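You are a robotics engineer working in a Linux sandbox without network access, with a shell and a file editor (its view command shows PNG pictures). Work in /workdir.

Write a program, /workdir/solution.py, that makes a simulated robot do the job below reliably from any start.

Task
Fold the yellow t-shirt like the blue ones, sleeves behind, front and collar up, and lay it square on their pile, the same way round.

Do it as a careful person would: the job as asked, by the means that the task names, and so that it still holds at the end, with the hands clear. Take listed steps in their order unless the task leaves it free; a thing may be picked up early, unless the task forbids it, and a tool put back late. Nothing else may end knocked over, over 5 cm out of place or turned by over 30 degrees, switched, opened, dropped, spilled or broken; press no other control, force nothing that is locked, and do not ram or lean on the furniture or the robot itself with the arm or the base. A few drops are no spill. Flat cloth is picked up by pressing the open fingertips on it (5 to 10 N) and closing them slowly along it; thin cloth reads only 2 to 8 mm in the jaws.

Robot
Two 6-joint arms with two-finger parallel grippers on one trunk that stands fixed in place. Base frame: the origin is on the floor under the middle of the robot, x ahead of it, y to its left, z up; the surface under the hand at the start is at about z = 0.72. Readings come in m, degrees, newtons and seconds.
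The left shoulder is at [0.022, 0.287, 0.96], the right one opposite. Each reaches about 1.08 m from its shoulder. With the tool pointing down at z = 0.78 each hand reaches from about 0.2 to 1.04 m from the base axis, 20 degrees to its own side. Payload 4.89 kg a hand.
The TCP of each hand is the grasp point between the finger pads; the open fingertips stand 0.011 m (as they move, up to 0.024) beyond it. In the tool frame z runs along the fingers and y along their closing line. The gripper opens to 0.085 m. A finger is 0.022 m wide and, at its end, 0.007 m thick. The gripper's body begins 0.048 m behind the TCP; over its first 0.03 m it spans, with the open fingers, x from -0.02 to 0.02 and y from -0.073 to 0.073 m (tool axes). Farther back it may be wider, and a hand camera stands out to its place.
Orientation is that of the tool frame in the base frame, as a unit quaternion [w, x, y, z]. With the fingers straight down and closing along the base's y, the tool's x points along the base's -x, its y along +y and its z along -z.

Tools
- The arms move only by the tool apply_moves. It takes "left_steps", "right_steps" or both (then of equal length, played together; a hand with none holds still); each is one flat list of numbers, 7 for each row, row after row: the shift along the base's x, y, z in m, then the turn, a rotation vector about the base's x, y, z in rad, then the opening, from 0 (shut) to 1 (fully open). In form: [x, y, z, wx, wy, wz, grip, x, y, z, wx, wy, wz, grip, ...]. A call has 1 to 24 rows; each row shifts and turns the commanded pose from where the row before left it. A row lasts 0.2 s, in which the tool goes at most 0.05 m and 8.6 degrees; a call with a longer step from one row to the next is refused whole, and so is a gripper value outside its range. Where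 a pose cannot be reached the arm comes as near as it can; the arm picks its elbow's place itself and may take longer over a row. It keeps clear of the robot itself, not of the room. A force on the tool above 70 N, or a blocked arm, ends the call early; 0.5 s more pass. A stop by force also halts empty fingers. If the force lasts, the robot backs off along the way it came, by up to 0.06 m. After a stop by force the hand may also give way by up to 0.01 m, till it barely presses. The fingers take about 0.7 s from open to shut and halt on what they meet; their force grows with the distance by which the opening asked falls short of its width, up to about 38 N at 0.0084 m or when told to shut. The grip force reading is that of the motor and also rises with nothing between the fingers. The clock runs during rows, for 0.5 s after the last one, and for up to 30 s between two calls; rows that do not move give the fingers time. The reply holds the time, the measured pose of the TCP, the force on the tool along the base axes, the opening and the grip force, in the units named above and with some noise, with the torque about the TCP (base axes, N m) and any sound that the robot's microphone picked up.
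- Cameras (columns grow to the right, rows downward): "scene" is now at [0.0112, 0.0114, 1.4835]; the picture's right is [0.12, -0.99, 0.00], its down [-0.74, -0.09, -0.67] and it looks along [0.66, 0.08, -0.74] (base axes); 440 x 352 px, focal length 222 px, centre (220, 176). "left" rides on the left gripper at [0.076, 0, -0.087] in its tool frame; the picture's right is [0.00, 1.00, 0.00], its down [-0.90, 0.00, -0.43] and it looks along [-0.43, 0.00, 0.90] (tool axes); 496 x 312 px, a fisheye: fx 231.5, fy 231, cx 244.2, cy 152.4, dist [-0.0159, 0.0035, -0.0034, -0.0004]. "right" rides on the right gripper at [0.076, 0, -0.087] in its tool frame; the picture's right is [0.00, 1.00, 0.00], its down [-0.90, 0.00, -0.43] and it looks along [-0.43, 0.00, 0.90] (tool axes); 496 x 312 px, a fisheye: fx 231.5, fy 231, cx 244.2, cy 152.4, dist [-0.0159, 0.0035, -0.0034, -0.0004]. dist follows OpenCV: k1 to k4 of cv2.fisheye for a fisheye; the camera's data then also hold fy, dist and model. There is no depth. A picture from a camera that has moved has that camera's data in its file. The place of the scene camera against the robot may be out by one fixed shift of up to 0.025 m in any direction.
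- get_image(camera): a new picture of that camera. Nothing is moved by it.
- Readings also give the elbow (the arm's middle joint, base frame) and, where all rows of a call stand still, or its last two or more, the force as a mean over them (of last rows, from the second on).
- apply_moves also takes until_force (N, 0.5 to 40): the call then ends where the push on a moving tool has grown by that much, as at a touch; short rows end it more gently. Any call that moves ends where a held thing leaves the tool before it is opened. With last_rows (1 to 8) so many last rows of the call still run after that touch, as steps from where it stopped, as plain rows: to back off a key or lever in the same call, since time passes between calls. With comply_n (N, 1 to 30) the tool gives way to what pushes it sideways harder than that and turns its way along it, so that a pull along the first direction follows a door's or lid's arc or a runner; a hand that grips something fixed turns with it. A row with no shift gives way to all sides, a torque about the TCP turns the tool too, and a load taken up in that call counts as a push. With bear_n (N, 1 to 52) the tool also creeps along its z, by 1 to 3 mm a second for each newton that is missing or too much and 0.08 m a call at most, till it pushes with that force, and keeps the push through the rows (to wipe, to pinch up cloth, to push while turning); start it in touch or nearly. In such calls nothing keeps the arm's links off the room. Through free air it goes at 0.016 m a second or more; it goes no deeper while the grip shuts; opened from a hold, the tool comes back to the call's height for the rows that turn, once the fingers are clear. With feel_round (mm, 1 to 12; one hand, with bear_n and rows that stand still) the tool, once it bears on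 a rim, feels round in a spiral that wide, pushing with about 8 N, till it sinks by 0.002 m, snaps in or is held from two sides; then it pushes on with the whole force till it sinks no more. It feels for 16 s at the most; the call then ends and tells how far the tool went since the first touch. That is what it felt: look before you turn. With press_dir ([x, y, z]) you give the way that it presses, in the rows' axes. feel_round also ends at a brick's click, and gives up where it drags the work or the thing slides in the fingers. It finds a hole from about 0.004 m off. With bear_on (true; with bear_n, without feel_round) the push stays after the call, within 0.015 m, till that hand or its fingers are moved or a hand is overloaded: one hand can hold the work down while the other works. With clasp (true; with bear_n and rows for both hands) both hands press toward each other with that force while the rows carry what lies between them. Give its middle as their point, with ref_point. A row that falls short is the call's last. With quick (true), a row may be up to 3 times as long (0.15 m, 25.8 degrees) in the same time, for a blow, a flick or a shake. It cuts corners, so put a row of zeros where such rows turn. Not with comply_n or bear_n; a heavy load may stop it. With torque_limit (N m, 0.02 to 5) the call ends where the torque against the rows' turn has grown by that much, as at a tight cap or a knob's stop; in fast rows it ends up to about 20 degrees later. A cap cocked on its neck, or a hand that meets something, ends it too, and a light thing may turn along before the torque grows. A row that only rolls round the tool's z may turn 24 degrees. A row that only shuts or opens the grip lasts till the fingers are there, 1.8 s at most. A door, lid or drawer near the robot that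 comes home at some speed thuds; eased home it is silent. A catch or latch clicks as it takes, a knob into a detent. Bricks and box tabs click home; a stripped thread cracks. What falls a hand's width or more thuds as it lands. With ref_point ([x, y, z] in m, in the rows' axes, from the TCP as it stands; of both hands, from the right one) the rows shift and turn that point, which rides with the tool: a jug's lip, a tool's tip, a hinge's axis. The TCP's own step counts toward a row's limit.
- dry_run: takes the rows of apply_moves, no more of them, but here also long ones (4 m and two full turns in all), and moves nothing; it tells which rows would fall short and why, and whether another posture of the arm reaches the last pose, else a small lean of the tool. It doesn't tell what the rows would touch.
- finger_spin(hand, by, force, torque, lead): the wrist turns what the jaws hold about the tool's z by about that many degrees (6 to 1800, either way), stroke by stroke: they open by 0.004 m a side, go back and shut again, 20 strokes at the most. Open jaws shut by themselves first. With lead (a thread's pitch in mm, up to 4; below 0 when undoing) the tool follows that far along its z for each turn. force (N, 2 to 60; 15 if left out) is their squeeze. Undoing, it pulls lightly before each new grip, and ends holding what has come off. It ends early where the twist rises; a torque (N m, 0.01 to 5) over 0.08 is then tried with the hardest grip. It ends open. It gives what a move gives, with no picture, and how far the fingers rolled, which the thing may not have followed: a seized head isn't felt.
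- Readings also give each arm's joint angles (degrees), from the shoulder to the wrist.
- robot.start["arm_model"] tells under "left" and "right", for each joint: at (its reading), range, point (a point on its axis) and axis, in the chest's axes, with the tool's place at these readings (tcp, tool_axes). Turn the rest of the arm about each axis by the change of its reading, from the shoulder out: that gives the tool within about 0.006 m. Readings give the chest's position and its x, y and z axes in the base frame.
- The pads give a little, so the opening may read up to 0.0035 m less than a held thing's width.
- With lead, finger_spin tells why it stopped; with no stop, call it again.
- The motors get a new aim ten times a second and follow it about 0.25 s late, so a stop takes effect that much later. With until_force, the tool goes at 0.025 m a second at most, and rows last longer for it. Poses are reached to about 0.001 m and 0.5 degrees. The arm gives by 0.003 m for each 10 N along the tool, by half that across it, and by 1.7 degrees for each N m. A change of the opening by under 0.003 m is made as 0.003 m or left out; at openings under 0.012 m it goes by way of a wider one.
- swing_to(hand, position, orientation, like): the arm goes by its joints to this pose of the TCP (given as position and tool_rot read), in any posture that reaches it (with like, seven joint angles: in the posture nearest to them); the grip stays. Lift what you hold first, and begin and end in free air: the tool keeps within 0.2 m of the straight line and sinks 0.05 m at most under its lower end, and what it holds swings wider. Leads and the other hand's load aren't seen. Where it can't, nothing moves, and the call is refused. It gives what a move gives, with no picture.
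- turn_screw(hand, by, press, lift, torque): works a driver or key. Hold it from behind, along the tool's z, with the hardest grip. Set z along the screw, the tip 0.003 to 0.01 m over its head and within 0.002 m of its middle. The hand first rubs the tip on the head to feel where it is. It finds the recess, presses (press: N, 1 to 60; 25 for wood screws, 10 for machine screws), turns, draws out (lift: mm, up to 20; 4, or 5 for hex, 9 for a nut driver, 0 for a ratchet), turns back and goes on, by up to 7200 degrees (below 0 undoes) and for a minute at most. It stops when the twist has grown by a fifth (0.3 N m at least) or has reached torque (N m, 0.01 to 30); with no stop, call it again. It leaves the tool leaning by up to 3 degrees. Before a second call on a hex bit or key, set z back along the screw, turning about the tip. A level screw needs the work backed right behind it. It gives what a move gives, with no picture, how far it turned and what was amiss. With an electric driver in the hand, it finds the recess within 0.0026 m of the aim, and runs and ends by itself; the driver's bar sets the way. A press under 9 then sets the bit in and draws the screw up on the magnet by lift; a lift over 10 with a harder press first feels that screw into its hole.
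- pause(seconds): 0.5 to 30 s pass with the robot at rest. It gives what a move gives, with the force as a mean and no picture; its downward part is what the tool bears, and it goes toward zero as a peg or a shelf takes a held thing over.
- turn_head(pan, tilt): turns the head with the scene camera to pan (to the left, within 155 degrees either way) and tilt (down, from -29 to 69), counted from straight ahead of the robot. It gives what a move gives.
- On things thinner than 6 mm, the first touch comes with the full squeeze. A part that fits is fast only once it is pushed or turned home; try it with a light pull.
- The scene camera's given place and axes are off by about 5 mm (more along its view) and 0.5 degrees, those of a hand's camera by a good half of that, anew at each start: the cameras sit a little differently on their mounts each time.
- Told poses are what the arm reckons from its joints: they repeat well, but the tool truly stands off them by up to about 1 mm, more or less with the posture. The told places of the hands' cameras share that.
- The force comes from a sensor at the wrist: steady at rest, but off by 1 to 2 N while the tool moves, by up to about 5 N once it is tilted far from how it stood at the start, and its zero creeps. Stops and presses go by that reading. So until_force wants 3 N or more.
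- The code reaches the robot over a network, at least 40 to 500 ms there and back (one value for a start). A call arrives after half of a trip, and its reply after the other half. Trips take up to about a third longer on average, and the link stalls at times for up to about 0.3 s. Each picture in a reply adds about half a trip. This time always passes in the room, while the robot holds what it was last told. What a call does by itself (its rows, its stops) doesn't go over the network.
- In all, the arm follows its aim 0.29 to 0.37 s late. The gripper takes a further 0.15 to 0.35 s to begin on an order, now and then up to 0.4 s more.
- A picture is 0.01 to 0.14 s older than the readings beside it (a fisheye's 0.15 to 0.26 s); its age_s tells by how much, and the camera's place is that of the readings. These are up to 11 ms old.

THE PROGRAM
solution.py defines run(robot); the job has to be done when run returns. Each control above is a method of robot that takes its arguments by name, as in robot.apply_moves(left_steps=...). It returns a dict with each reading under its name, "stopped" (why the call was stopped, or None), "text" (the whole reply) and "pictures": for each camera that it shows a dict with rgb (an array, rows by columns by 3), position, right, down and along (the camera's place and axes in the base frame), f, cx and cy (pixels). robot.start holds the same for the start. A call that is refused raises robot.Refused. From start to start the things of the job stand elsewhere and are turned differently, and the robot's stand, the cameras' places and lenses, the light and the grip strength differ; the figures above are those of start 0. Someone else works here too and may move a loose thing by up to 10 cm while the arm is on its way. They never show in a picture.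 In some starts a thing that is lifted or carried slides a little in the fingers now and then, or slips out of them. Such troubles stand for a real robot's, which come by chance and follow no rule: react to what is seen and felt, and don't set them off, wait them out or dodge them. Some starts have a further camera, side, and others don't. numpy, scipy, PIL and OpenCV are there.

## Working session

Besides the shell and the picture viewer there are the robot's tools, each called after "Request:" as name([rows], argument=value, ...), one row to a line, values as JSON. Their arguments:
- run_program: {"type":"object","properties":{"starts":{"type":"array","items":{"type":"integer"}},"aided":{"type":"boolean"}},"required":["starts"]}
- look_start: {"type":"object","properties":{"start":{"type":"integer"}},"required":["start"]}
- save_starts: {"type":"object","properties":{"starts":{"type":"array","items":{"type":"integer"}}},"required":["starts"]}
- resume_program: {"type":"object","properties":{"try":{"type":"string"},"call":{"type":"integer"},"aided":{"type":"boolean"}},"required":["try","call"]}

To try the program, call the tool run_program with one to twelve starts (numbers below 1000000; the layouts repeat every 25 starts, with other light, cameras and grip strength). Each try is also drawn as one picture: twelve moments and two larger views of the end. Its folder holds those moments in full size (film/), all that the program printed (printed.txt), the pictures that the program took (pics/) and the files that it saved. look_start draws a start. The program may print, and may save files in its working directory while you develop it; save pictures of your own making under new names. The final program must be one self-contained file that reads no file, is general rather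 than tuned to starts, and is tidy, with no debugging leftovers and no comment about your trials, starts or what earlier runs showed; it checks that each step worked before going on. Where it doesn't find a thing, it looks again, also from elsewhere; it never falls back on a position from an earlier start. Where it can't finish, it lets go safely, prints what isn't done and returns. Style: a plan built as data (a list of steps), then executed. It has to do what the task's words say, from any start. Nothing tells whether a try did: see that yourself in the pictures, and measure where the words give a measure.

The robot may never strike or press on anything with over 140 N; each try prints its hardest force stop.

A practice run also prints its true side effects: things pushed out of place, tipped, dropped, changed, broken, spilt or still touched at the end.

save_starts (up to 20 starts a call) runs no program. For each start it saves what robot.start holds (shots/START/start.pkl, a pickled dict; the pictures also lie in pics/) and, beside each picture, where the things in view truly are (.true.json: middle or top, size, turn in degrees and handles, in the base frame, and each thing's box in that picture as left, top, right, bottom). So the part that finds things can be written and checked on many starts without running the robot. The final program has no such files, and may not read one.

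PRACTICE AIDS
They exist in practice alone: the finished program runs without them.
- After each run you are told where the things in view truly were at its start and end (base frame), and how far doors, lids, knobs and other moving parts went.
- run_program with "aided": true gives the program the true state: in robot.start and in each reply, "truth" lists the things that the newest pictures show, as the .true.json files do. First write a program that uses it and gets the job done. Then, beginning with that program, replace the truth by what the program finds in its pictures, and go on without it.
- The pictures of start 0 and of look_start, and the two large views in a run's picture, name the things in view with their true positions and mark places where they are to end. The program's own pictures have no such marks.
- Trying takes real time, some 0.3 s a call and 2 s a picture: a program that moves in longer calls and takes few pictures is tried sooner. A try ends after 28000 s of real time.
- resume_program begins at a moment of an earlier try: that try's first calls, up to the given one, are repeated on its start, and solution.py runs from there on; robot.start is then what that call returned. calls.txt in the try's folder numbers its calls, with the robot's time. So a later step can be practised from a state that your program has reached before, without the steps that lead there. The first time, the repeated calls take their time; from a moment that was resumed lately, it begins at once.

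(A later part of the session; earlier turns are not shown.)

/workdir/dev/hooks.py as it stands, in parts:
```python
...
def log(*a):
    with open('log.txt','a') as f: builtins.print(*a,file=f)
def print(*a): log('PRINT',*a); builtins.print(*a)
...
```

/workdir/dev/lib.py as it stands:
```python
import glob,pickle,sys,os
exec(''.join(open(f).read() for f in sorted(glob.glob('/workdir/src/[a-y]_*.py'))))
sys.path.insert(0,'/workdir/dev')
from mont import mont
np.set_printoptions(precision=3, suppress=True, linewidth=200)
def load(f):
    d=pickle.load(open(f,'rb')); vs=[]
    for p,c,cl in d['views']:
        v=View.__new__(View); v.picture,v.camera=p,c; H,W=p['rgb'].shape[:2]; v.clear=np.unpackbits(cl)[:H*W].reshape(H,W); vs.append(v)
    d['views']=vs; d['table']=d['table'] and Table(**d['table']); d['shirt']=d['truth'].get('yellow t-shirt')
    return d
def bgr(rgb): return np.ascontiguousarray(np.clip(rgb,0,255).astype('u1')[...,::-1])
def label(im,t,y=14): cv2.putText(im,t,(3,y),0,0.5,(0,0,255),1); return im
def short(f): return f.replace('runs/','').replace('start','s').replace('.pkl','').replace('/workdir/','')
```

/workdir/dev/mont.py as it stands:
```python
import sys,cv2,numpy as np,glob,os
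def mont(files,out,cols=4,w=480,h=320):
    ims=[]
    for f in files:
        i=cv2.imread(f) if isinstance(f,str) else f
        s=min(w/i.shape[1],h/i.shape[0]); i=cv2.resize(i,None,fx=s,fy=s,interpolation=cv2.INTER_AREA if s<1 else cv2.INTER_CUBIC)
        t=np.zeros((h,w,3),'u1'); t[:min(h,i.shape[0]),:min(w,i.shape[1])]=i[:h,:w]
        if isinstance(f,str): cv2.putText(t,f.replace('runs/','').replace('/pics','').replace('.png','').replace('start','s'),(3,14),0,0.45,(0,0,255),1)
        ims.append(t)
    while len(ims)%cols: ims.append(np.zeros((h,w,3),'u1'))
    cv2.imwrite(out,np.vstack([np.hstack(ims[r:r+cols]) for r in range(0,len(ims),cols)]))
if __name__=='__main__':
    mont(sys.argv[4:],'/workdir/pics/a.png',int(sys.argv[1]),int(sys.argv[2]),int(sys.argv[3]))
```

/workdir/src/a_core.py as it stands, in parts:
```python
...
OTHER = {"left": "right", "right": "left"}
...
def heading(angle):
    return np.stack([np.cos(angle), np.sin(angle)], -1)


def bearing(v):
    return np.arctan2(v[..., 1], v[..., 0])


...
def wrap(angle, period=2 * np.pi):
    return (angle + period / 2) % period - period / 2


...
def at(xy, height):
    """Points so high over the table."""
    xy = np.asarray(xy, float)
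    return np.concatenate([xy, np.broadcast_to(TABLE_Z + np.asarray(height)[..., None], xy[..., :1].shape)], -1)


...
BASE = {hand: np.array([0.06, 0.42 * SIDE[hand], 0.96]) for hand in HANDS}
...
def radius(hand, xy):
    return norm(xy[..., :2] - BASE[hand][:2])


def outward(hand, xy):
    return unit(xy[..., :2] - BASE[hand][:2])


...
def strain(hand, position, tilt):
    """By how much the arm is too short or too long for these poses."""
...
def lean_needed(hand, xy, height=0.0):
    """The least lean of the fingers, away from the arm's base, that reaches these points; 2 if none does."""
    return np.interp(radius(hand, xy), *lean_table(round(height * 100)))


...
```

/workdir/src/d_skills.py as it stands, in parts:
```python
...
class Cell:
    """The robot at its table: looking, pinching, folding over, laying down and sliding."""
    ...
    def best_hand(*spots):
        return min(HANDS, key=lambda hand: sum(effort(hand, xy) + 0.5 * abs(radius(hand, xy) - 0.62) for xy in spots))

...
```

```bash
cd /workdir && cat > dev/t_reach.py <<'E'
exec(open('/workdir/dev/lib.py').read())
L=pickle.load(open('/workdir/dev/layouts.pkl','rb')); T=pickle.load(open('/workdir/dev/tables.pkl','rb'))
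print([ (r,round(float(lean_needed('left',BASE['left'][:2]+[r,0],0.01)),2),round(float(lean_needed('left',BASE['left'][:2]+[r,0],0.3)),2)) for r in (0.3,0.35,0.4,0.7,0.75,0.8,0.85,0.9,0.95,1.0,1.05)])
for n in range(25):
    if n not in L: print(n,'none',T[n]); continue
    c,ah=L[n]['pile'],L[n]['ahead']; h=Cell.best_hand(c); out=[]
    for y,z,liked in ((-0.135,0.3,0),(-0.11,0.24,0),(0.045,0.09,0.3),(0.085,0.06,0.35)):
        leans=np.arange(-0.7,0.9,0.02); s=strain(h,at(c-y*ah,z),leans[:,None]*ah); k=(1000*s+abs(leans-liked)).argmin(); out.append('%.2f/%.3f'%(leans[k],s[k]))
    tb=T[n]['table']; print(n,h,c.round(2),'r %.2f'%radius(h,c),'ahead %d rel %d'%(np.degrees(bearing(ah)),np.degrees(wrap(bearing(ah)-bearing(outward(h,c))))),out,'near %.2f'%tb['near'],'ro %.2f'%radius(OTHER[h],c))
E
python dev/t_reach.py
```

```text
[(0.3, -0.09, 0.0), (0.35, 0.0, 0.0), (0.4, 0.0, 0.0), (0.7, 0.0, 0.0), (0.75, 0.0, 0.0), (0.8, 0.0, 0.0), (0.85, 0.0, 0.05), (0.9, 0.0, 0.22), (0.95, 0.18, 0.39), (1.0, 0.41, 0.58), (1.05, 0.72, 0.82)]
0 right [ 0.78 -0.36] r 0.72 ahead -21 rel -26 ['0.04/0.000', '0.00/0.000', '0.30/0.000', '0.34/0.000'] near 0.48 ro 1.06
1 right [ 0.64 -0.36] r 0.58 ahead -25 rel -30 ['0.00/0.000', '0.00/0.000', '0.30/0.000', '0.34/0.000'] near 0.43 ro 0.97
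2 right [ 0.6  -0.46] r 0.54 ahead -14 rel -10 ['0.00/0.000', '0.00/0.000', '0.30/0.000', '0.34/0.000'] near 0.39 ro 1.04
3 right [ 0.87 -0.35] r 0.82 ahead 31 rel 26 ['0.38/0.000', '0.22/0.000', '0.30/0.000', '0.34/0.000'] near 0.58 ro 1.12
4 right [ 0.69 -0.48] r 0.63 ahead 2 rel 7 ['0.00/0.000', '0.00/0.000', '0.30/0.000', '0.34/0.000'] near 0.48 ro 1.10
5 right [ 0.78 -0.52] r 0.73 ahead 26 rel 33 ['0.04/0.000', '0.00/0.000', '0.30/0.000', '0.34/0.000'] near 0.48 ro 1.18
6 right [ 0.75 -0.49] r 0.70 ahead -18 rel -12 ['0.00/0.000', '0.00/0.000', '0.30/0.000', '0.34/0.000'] near 0.53 ro 1.14
7 none {'table': {'inward': array([0.718, 0.696]), 'near': np.float64(0.43286050044347046), 'far': np.float64(1.2028605004434707), 'right': np.float64(-0.842557675147158), 'left': np.float64(0.5574423248528428)}, 'heap': array([0.511, 0.353]), 'pile': array([0.847, 0.164])}
8 right [ 0.79 -0.3 ] r 0.74 ahead 26 rel 16 ['0.12/0.000', '0.00/0.000', '0.30/0.000', '0.34/0.000'] near 0.53 ro 1.02
9 none {'table': {'inward': array([ 0.714, -0.7  ]), 'near': np.float64(0.48528046417439497), 'far': np.float64(1.2302804641743954), 'right': np.float64(-0.8345097618152824), 'left': np.float64(0.5904902381847186)}, 'heap': array([ 0.374, -0.555]), 'pile': array([ 0.136, -0.879])}
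10 none {'table': {'inward': array([0.709, 0.705]), 'near': np.float64(0.4772493760547343), 'far': np.float64(1.2772493760547345), 'right': np.float64(-0.42825650520004377), 'left': np.float64(0.5767434947999569)}, 'heap': array([0.617, 0.404]), 'pile': None}
11 right [ 0.88 -0.23] r 0.84 ahead 24 rel 10 ['0.48/0.000', '0.32/0.000', '0.30/0.000', '0.34/0.000'] near 0.58 ro 1.04Traceback (most recent call last):
  File "/workdir/dev/t_reach.py", line 9, in <module>
    tb=T[n]['table']; print(n,h,c.round(2),'r %.2f'%radius(h,c),'ahead %d rel %d'%(np.degrees(bearing(ah)),np.degrees(wrap(bearing(ah)-bearing(outward(h,c))))),out,'near %.2f'%tb['near'],'ro %.2f'%radius(OTHER[h],c))
       ~^^^
KeyError: 12
```

```bash
cd /workdir && python - <<'E'
exec(open('/workdir/dev/lib.py').read())
import re
L=pickle.load(open('/workdir/dev/layouts.pkl','rb')); P={n:(v['pile'],v['ahead']) for n,v in L.items()}
for n in (7,9,10,12,16,19):
    for f in sorted(glob.glob(f'runs/*_start{n}/log.txt'))[::-1]:
        m=re.search(r"\('pile0.75', \[(\S+), (\S+), \S+\], (\S+)\)",open(f).read())
        if m: P[n]=(np.array([float(m[1]),float(m[2])]),heading(np.radians(float(m[3])))); break
pickle.dump(P,open('dev/piles.pkl','wb'))
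for n in sorted(P):
    if n<7 or n in (8,11): continue
    c,ah=P[n]; h=Cell.best_hand(c); out=[]
    for y,z,liked in ((-0.135,0.3,0),(-0.11,0.24,0),(0.045,0.09,0.3),(0.085,0.06,0.35)):
        leans=np.arange(-0.7,0.9,0.02); s=strain(h,at(c-y*ah,z),leans[:,None]*ah); k=(1000*s+abs(leans-liked)).argmin(); out.append('%.2f/%.3f'%(leans[k],s[k]))
    print(n,h,c.round(2),'r %.2f'%radius(h,c),'ahead %d rel %d'%(np.degrees(bearing(ah)),np.degrees(wrap(bearing(ah)-bearing(outward(h,c))))),out,'ro %.2f'%radius(OTHER[h],c))
E
cat dev/mock.py | head -70
```

```text
7 left [0.9  0.14] r 0.89 ahead 59 rel 78 ['0.88/0.000', '0.62/0.000', '0.30/0.000', '0.34/0.000'] ro 1.01
9 right [ 0.15 -0.88] r 0.47 ahead -59 rel 20 ['0.00/0.000', '0.00/0.000', '0.30/0.000', '0.28/0.000'] ro 1.30
10 left [0.88 0.11] r 0.88 ahead 41 rel 61 ['0.68/0.000', '0.46/0.000', '0.30/0.000', '0.34/0.000'] ro 0.97
12 left [0.76 0.3 ] r 0.71 ahead 29 rel 39 ['0.00/0.000', '0.00/0.000', '0.30/0.000', '0.34/0.000'] ro 1.00
13 right [ 0.72 -0.64] r 0.69 ahead 29 rel 48 ['0.00/0.000', '0.00/0.000', '0.30/0.000', '0.34/0.000'] ro 1.25
14 right [ 0.74 -0.45] r 0.68 ahead 22 rel 24 ['0.00/0.000', '0.00/0.000', '0.30/0.000', '0.34/0.000'] ro 1.10
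15 right [ 0.67 -0.57] r 0.63 ahead 10 rel 23 ['0.00/0.000', '0.00/0.000', '0.30/0.000', '0.34/0.000'] ro 1.16
16 right [ 0.14 -0.84] r 0.43 ahead -75 rel 3 ['0.00/0.000', '0.00/0.000', '0.26/0.000', '0.10/0.000'] ro 1.26
17 right [ 0.83 -0.51] r 0.78 ahead 14 rel 21 ['0.24/0.000', '0.08/0.000', '0.30/0.000', '0.34/0.000'] ro 1.21
18 right [ 0.72 -0.54] r 0.67 ahead 14 rel 25 ['0.00/0.000', '0.00/0.000', '0.30/0.000', '0.34/0.000'] ro 1.16
19 right [ 0.7  -0.58] r 0.66 ahead -24 rel -10 ['0.00/0.000', '0.00/0.000', '0.30/0.000', '0.34/0.000'] ro 1.19
20 right [ 0.79 -0.62] r 0.76 ahead -13 rel 2 ['0.20/0.000', '0.04/0.000', '0.30/0.000', '0.34/0.000'] ro 1.27
21 right [ 0.8  -0.66] r 0.78 ahead -23 rel -4 ['0.26/0.000', '0.10/0.000', '0.30/0.000', '0.34/0.000'] ro 1.31
22 right [ 0.84 -0.46] r 0.78 ahead 12 rel 14 ['0.28/0.000', '0.12/0.000', '0.30/0.000', '0.34/0.000'] ro 1.17
23 right [ 0.74 -0.58] r 0.70 ahead 25 rel 38 ['0.00/0.000', '0.00/0.000', '0.30/0.000', '0.34/0.000'] ro 1.21
24 right [ 0.73 -0.46] r 0.67 ahead 16 rel 19 ['0.00/0.000', '0.00/0.000', '0.30/0.000', '0.34/0.000'] ro 1.11
import sys,pickle,time,os,json
exec(open('/workdir/solution.py').read())
L=pickle.load(open('/workdir/dev/layouts.pkl','rb'))
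L[9]=dict(table=vars(Table(heading(np.radians(-45)),.48,1.225,-.8,.6)),pile=np.array([.148,-.877]),ahead=heading(np.radians(-59)))
L[7]=dict(table=vars(Table(heading(np.radians(45)),.433,1.18,-.84,.557)),pile=np.array([.9,.14]),ahead=heading(np.radians(25)))
L[10]=dict(table=vars(Table(heading(np.radians(45)),.48,1.23,-.65,.75)),pile=np.array([.88,.11]),ahead=heading(np.radians(65)))
L[12]['table'].update(right=-.65,left=.75)
HALF=np.array([(0,.012),(.025,.009),(.046,0),(.137,.045),(.248,.108),(.203,.188),(.162,.176),(.159,.43),(0,.43)])
TEE=np.vstack([HALF,(HALF*[-1,1])[::-1]])
def texture(poly,up,seams,col=(215,185,50)):
    px=lambda p:np.round((np.asarray(p)+[.4,.1])*1000).astype(np.int32)
    m=np.zeros((800,800),'u1'); cv2.fillPoly(m,[px(poly)],1); t=np.zeros((800,800,3),'u1'); t[:]=col
    for k,s in {**YOKE,**TAIL}.items():
        n=k if isinstance(k,str) else k[0]
        if s.kind=='seam' and n in seams and (up or n!='front neck'): cv2.polylines(t,[px(s.points)],False,tuple(int(c*.7) for c in col),3)
    return t,m
ALL=('back neck','front neck','armhole','stitch')
rect=lambda w,a,b:[(-w,a),(w,a),(w,b),(-w,b)]
class Mock:
    class Refused(Exception): pass
    def __init__(s,n):
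        s.start=pickle.load(open(f'/workdir/shots/{n}/start.pkl','rb')); d=L[n]
        s.table=Table(**d['table']); s.pile=Frame(d['pile']+.11*d['ahead'],d['ahead']); s.ptex=texture(rect(.09,0,.215),1,ALL[:2],(120,160,200))
        s.r={k:v for k,v in s.start.items() if k!='pictures'}; s.r['text']=''
        c=np.array(json.load(open(f'/workdir/shots/{n}/pics/000_scene.true.json'))['things'][0]['centre'][:2])
        s.set(Frame(c,heading(1.)),rect(.08,-.09,.1),0,()); s.held={h:False for h in HANDS}
    def set(s,frame,poly,up,seams,z=0.724): s.frame,s.poly,s.up,s.seams,s.z=frame,np.array(poly),up,seams,z; s.tex=texture(poly,up,seams)
    def R(s,h): w,x,y,z=s.r[h+'_tool_rot']; return Rotation.from_quat([x,y,z,w])
    def rep(s): return dict(s.r)
    def apply_moves(s,left_steps=None,right_steps=None,quick=False,until_force=None,bear_n=None,**kw):
        s.r['stopped']=None; steps={h:np.array(v).reshape(-1,7) for h,v in (('left',left_steps),('right',right_steps)) if v}
        assert len({len(v) for v in steps.values()})==1 and len(next(iter(steps.values())))<=24
        for i in range(len(next(iter(steps.values())))):
            for h,rows in steps.items():
                r=rows[i]; assert norm(r[:3])<=(.15 if quick else .05) and np.degrees(norm(r[3:6]))<=(25.8 if quick else 8.6) and 0<=r[6]<=1
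                p=np.array(s.r[h+'_position'])+r[:3]; R=Rotation.from_rotvec(r[3:6])*s.R(h); x,y,z,w=R.as_quat(); ax=R.apply([0,0,1]); tip=p+SHUT_TIPS*ax
                st=strain(h,tip,unit(ax[:2])*np.arccos(min(1,-ax[2])))
                if st>0.02: builtins.print('  REACH',s.r['t'],h,p,st)
                if tip[2]<0.705: builtins.print('  LOW',s.r['t'],h,tip)
                if radius(h,p)<0.33: builtins.print('  NEAR',s.r['t'],h,tip)
                rel=wrap(bearing(-R.apply([1,0,0])[:2])-bearing(outward(h,p))-SIDE[h]*0.2)
                if abs(rel)>2.9: builtins.print('  J6',s.r['t'],h,rel)
                s.r[h+'_position']=list(p); s.r[h+'_tool_rot']=[w,x,y,z]; s.r[h+'_opening']=max(r[6]*.085,.003)
                if until_force and r[2]<-.003 and tip[2]<0.724: s.r['stopped']='touch'
            ax={h:s.R(h).apply([0,0,1]) for h in HANDS}
            g=arm_gap({h:s.r[h+'_position']+SHUT_TIPS*ax[h] for h in HANDS},{h:unit(ax[h][:2])*np.arccos(min(1,-ax[h][2])) for h in HANDS})
            if g<0.003: builtins.print('  GAP',round(s.r['t'],1),round(float(g),3),[x.name for x in traceback.extract_stack()[-8:-4]])
            s.r['t']+=0.2*(4 if until_force else 1)
        s.r['t']+=0.7; return s.rep()
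    def turn_head(s,**kw): return s.rep()
    def pause(s,seconds): return s.rep()
    def get_image(s,camera):
        p=dict(s.start['pictures'][camera]); s.r['t']+=.3
        if camera in HANDS:
            R=s.R(camera); p.update(position=np.array(s.r[camera+'_position'])+R.apply([.076,0,-.087]),right=R.apply([0,1,0]),down=R.apply([-.9036,0,-.4283]),along=R.apply([-.4283,0,.9036]))
        H,W=p['rgb'].shape[:2]; d=rays(p,*np.meshgrid(np.arange(W)*1.,np.arange(H)*1.))
        on=lambda z:np.asarray(p['position'])[:2]+d[...,:2]*((z-p['position'][2])/np.minimum(d[...,2],-1e-3))[...,None]
        rgb=np.where((s.table.margin(on(.72))>0)[...,None],(150,150,152),(110,100,85)).astype('u1')
        for fr,(t,m),z in ((s.pile,s.ptex,.762),(s.frame,s.tex,s.z)):
            x,y=fr.local(on(z)); u,v=((x+.4)*1000).astype('f4'),((y+.1)*1000).astype('f4')
            rgb=np.where(cv2.remap(m,u,v,cv2.INTER_NEAREST)[...,None]>0,cv2.remap(cv2.GaussianBlur(t,(0,0),1),u,v,cv2.INTER_LINEAR),rgb)
        p['rgb']=rgb
        return dict(s.rep(),pictures={camera:p})
def caller(): return [x.name for x in traceback.extract_stack()]
_ld=Job.lay_down
def wrapped(self,lay,low=0.012):
    _ld(self,lay,low); c=caller(); m=SPY[0]._r
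    if 'trail' in c: m.set(Frame(lay.end,lay.way),rect(.06,-.03,.44),0,())
    elif 'turn_over' in c: m.set(Frame(lay.end-.195*lay.way,-lay.way),rect(.093,0,.228),1,ALL[:2],.73)
    elif 'lay_by_end' in c: m.set(Frame(lay.end+.07*lay.way,lay.way) if lay.hang<.38 else Frame(lay.end-.4*lay.way,-lay.way),np.clip(TEE,[-.2,-1],1),int(not m.up),ALL)
```

```bash
cd /workdir && grep -n -B3 -A16 "fold_side" runs/028_start11/log.txt | cut -c1-330 | sed -n 1,34p; grep -E "^> .* (lay_by_end|hoist)|flat_shirt|^SAVE|PILE" runs/028_start11/log.txt | cut -c1-260 | head -24
```

```text
136-< find M([1.009 0.109],0,s0.79 colla0.83 back 0.69 front0.04 shoul0.93 shoul0.83 armho0.71 armho0.72)
137-< shoulders_free True
138-< flat_shirt F([1.009 0.109],-0.0)
139:> [74 174s] fold_side 1 True 
140-> [74 174s] pinch {left:Grip(edge=[0.879 0.309] inward=[-0. -1.] bite=0.026 rake=0.070 top=0.015 outside=0.012 turn=0.000 force=4.500) right:Grip(edge=[0.614 0.271] inward=[-0. -1.] bite=0.020 rake=0.070 top=0.015 outside=0.012 turn=0.000 force=4.500)} 
141-  75 177.2 fold/pinch/squeeze/travel/travel l[0.879 0.304 0.759] F[-0.4 -0.2  0.3] o38.0 r[0.614 0.269 0.76 ] F[-0.2 -0.1  0.5] o32.0 
142:  76 178.9 fold_side/fold/pinch/squeeze l[0.879 0.304 0.745] F[-0.3  0.2  1.6] o38.0 stopped in row 2 (left hand): the force on the tool changed by as much as was asked; the c
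143:  77 180.6 fold_side/fold/pinch/squeeze r[0.614 0.269 0.746] F[-0.1 -0.4  1.1] o32.0 stopped in row 2 (right hand): the force on the tool changed by as much as was asked; the 
144:  78 182.2 fold_side/fold/pinch/squeeze l[0.879 0.285 0.747] F[0.2 1.7 6.4] o3.2 r[0.614 0.253 0.747] F[-1.   2.9  7.9] o2.0 
145-> [78 182s] fold_over {left:Throw(target=[0.879 0.106] height=0.012 wipe=0.035) right:Throw(target=[0.613 0.138] height=0.012 wipe=0.015)} 0.220 
146:  79 184.6 fold_side/fold/fold_over l[0.877 0.097 0.752] F[-0.1  0.2  1.4] o2.9 r[0.614 0.129 0.751] F[ 0.7  1.  -0.4] o2.0 
147-  80 188.5 see_in_place/see/look/travel/travel l[0.805 0.214 1.108] F[0.1 0.4 0. ] o85.1 r[ 0.765 -0.034  1.123] F[-0.8  0.5 -0.1] o85.1 
148-  81 pic left
149-  82 pic right
150:SAVE 9 fold_side call 82 {'top_z': 0.764, 'own_corners': [[0.575, -0.049, 0.719], [0.578, 0.126, 0.735], [0.871, 0.13, 0.742], [0.883, -0.112, 0.721]], 'lies_open': 0.72, 'neck': [0.998, 0.111, 0.722]}
151-  area 0.104 hidden 0
152-< find M([1.007 0.109],2,s0.42 colla0.83 back 0.76 front-0.07 shoul0.28 shoul0.95)
153:> [82 188s] fold_side -1 False 
154-> [82 188s] pinch {right:Grip(edge=[ 0.875 -0.11 ] inward=[0.007 1.   ] bite=0.026 rake=0.070 top=0.015 outside=0.012 turn=0.000 force=4.500) left:Grip(edge=[ 0.61  -0.044] inward=[0.007 1.   ] bite=0.020 rake=0.070 top=0.015 outside=0.012 turn=0.000 force=4.500)} 
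155-  83 191.4 fold/pinch/squeeze/travel/travel l[ 0.611 -0.042  0.761] F[-0.3  0.   0.5] o32.4 r[ 0.875 -0.104  0.761] F[-2.   1.1  2.7] o39.2 
156:  84 192.5 fold_side/fold/pinch/squeeze r[ 0.875 -0.104  0.76 ] F[-0.2  1.3  1.6] o39.2 stopped in row 1 (right hand): the force on the tool changed by as much as was asked; the 
157:  85 194.2 fold_side/fold/pinch/squeeze l[ 0.61  -0.042  0.744] F[-0.2  0.   1.1] o32.4 stopped in row 2 (left hand): the force on the tool changed by as much as was asked; the c
158:  86 195.8 fold_side/fold/pinch/squeeze l[ 0.611 -0.026  0.745] F[ 0.3 -2.   8.1] o2.9 r[ 0.875 -0.086  0.757] F[ 0.6 -0.4 -0.4] o0.0 
159-  87 198.4 fold/pinch/squeeze/travel/travel r[ 0.875 -0.096  0.761] F[-1.6 -0.5  9.7] o59.9 
160:  88 199.5 fold_side/fold/pinch/squeeze r[ 0.875 -0.097  0.758] F[-0.5  1.3  0.3] o59.6 stopped in row 1 (right hand): the force on the tool changed by as much as was asked; the 
161:  89 201.2 fold_side/fold/pinch/squeeze r[ 0.875 -0.067  0.758] F[-0.1 -0.2 -0.3] o0.0 
162:SETBACK ('the fingers caught no cloth',) ['wrapped:1828', 'fold_side:1617', 'fold:1607', 'wrapped:1828', 'pinch:1042']
163-PRINT Could not fold the second sleeve behind: the fingers caught no cloth.
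164-  90 203.1 _run_code/recover/release_all r[ 0.875 -0.067  0.833] F[ 0.3  0.4 -1. ] o30.1 
165-  91 205.4 recover/see/look/travel/travel l[0.774 0.184 1.115] F[-0.1 -0.2 -0.1] o85.1 r[ 0.756 -0.077  1.123] F[-0.4  0.  -0.4] o85.1 
166-  92 pic left
167-  93 pic right
168-SAVE 10 recover call 93 {'top_z': 0.764, 'own_corners': [[0.586, -0.05, 0.727], [0.579, 0.124, 0.735], [0.871, 0.13, 0.742], [0.884, -0.111, 0.721]], 'lies_open': 0.71, 'neck': [0.998, 0.11, 0.722]}
169-  area 0.103 hidden 0
PILE B([ 0.876 -0.229],22.8,0.189x0.231,h0.033) [('pile0.75', [0.875, -0.227, 0.751], 24.0), ('pile0.73', [0.872, -0.225, 0.73], 21.0)]
< flat_shirt None
> [10 16s] hoist Lay(end=[0.637 0.288] way=[-0.407  0.914] run=0.470 hang=0.420 offsets={right:0.000} splay=0.000 cost=0.210) 
SAVE 1 lay_by_far_tips call 15 {'top_z': 0.78, 'own_corners': [[0.743, 0.136, 0.757], [0.666, -0.026, 0.726], [0.75, -0.045, 0.726], [0.625, 0.225, 0.758]], 'lies_open': 0.32, 'neck': [0.725, 0.169, 0.722]}
> [18 35s] hoist Lay(end=[ 0.637 -0.238] way=[-0.309 -0.951] run=0.526 hang=0.470 offsets={right:0.000} splay=0.000 cost=0.507) 
SAVE 2 lay_by_far_tips call 22 {'top_z': 0.767, 'own_corners': [[0.708, 0.104, 0.722], [0.606, 0.041, 0.726], [0.635, -0.242, 0.744], [0.772, 0.139, 0.725]], 'lies_open': 0.35, 'neck': [0.736, -0.067, 0.722]}
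> [25 54s] hoist Lay(end=[0.912 0.163] way=[1. 0.] run=0.347 hang=0.310 offsets={left:0.190 right:-0.190} splay=0. cost=0.321) 
SAVE 3 lay_by_far_tips call 31 {'top_z': 0.758, 'own_corners': [[0.881, 0.43, 0.731], [0.699, 0.198, 0.722], [0.904, -0.059, 0.738], [0.812, 0.38, 0.722]], 'lies_open': 0.47, 'neck': [0.792, 0.124, 0.723]}
< flat_shirt None
> [34 74s] hoist Lay(end=[0.637 0.288] way=[-0.407  0.914] run=0.470 hang=0.420 offsets={right:0.000} splay=0.000 cost=0.251) 
SAVE 4 lay_by_far_tips call 39 {'top_z': 0.77, 'own_corners': [[0.792, -0.043, 0.725], [0.72, -0.02, 0.724], [0.613, 0.292, 0.738], [0.795, -0.104, 0.748]], 'lies_open': 0.37, 'neck': [0.747, 0.103, 0.746]}
> [42 93s] hoist Lay(end=[ 0.637 -0.238] way=[-0.309 -0.951] run=0.526 hang=0.470 offsets={right:0.000} splay=0.000 cost=0.488) 
SAVE 5 lay_by_far_tips call 46 {'top_z': 0.753, 'own_corners': [[0.772, -0.03, 0.724], [0.702, 0.116, 0.722], [0.803, 0.187, 0.73], [0.624, -0.24, 0.751]], 'lies_open': 0.41, 'neck': [0.633, 0.008, 0.747]}
> [49 112s] hoist Lay(end=[0.912 0.163] way=[1. 0.] run=0.347 hang=0.310 offsets={left:0.209 right:-0.209} splay=0. cost=0.361) 
SAVE 6 lay_by_far_tips call 55 {'top_z': 0.744, 'own_corners': [[0.627, -0.011, 0.722], [0.629, 0.306, 0.731], [0.906, 0.393, 0.731], [0.899, -0.083, 0.74]], 'lies_open': 0.72, 'neck': [0.825, 0.159, 0.726]}
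< flat_shirt None
> [55 126s] lay_by_end {left:Grip(edge=[0.631 0.284] inward=[1. 0.] bite=0.030 rake=0.070 top=0.015 outside=0.012 turn=0.000 force=4.500) right:Grip(edge=[0.637 0.018] inward=[1. 0.] bite=0.030 rake=0.070 top=0.015 outside=0.012 turn=0.000 force=4.500)} False 
> [59 135s] hoist Lay(end=[0.963 0.088] way=[ 0.914 -0.407] run=0.448 hang=0.400 offsets={left:0.135 right:-0.135} splay=0. cost=8.131) 
SAVE 7 lay_by_end call 65 {'top_z': 0.74, 'own_corners': [[0.911, -0.068, 0.737], [1.052, 0.207, 0.738], [0.794, 0.43, 0.728], [0.586, 0.006, 0.733]], 'lies_open': 0.99, 'neck': [0.62, 0.257, 0.722]}
< flat_shirt F([0.607 0.266],153.2)
> [65 154s] lay_by_end {left:Grip(edge=[0.697 0.361] inward=[ 0.906 -0.423] bite=0.030 rake=0.070 top=0.015 outside=0.012 turn=0.000 force=4.500) right:Grip(edge=[0.591 0.135] inward=[ 0.906 -0.423] bite=0.030 rake=0.070 top=0.015 outside=0.012 turn=0.000 forc
> [69 162s] hoist Lay(end=[0.938 0.113] way=[ 0.995 -0.105] run=0.402 hang=0.359 offsets={left:0.127 right:-0.127} splay=0. cost=4.899) 
SAVE 8 lay_by_end call 74 {'top_z': 0.747, 'own_corners': [[0.577, -0.052, 0.721], [0.577, 0.27, 0.728], [0.878, 0.266, 0.721], [0.883, -0.112, 0.721]], 'lies_open': 0.95, 'neck': [0.998, 0.112, 0.722]}
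< flat_shirt F([1.009 0.109],-0.0)
```

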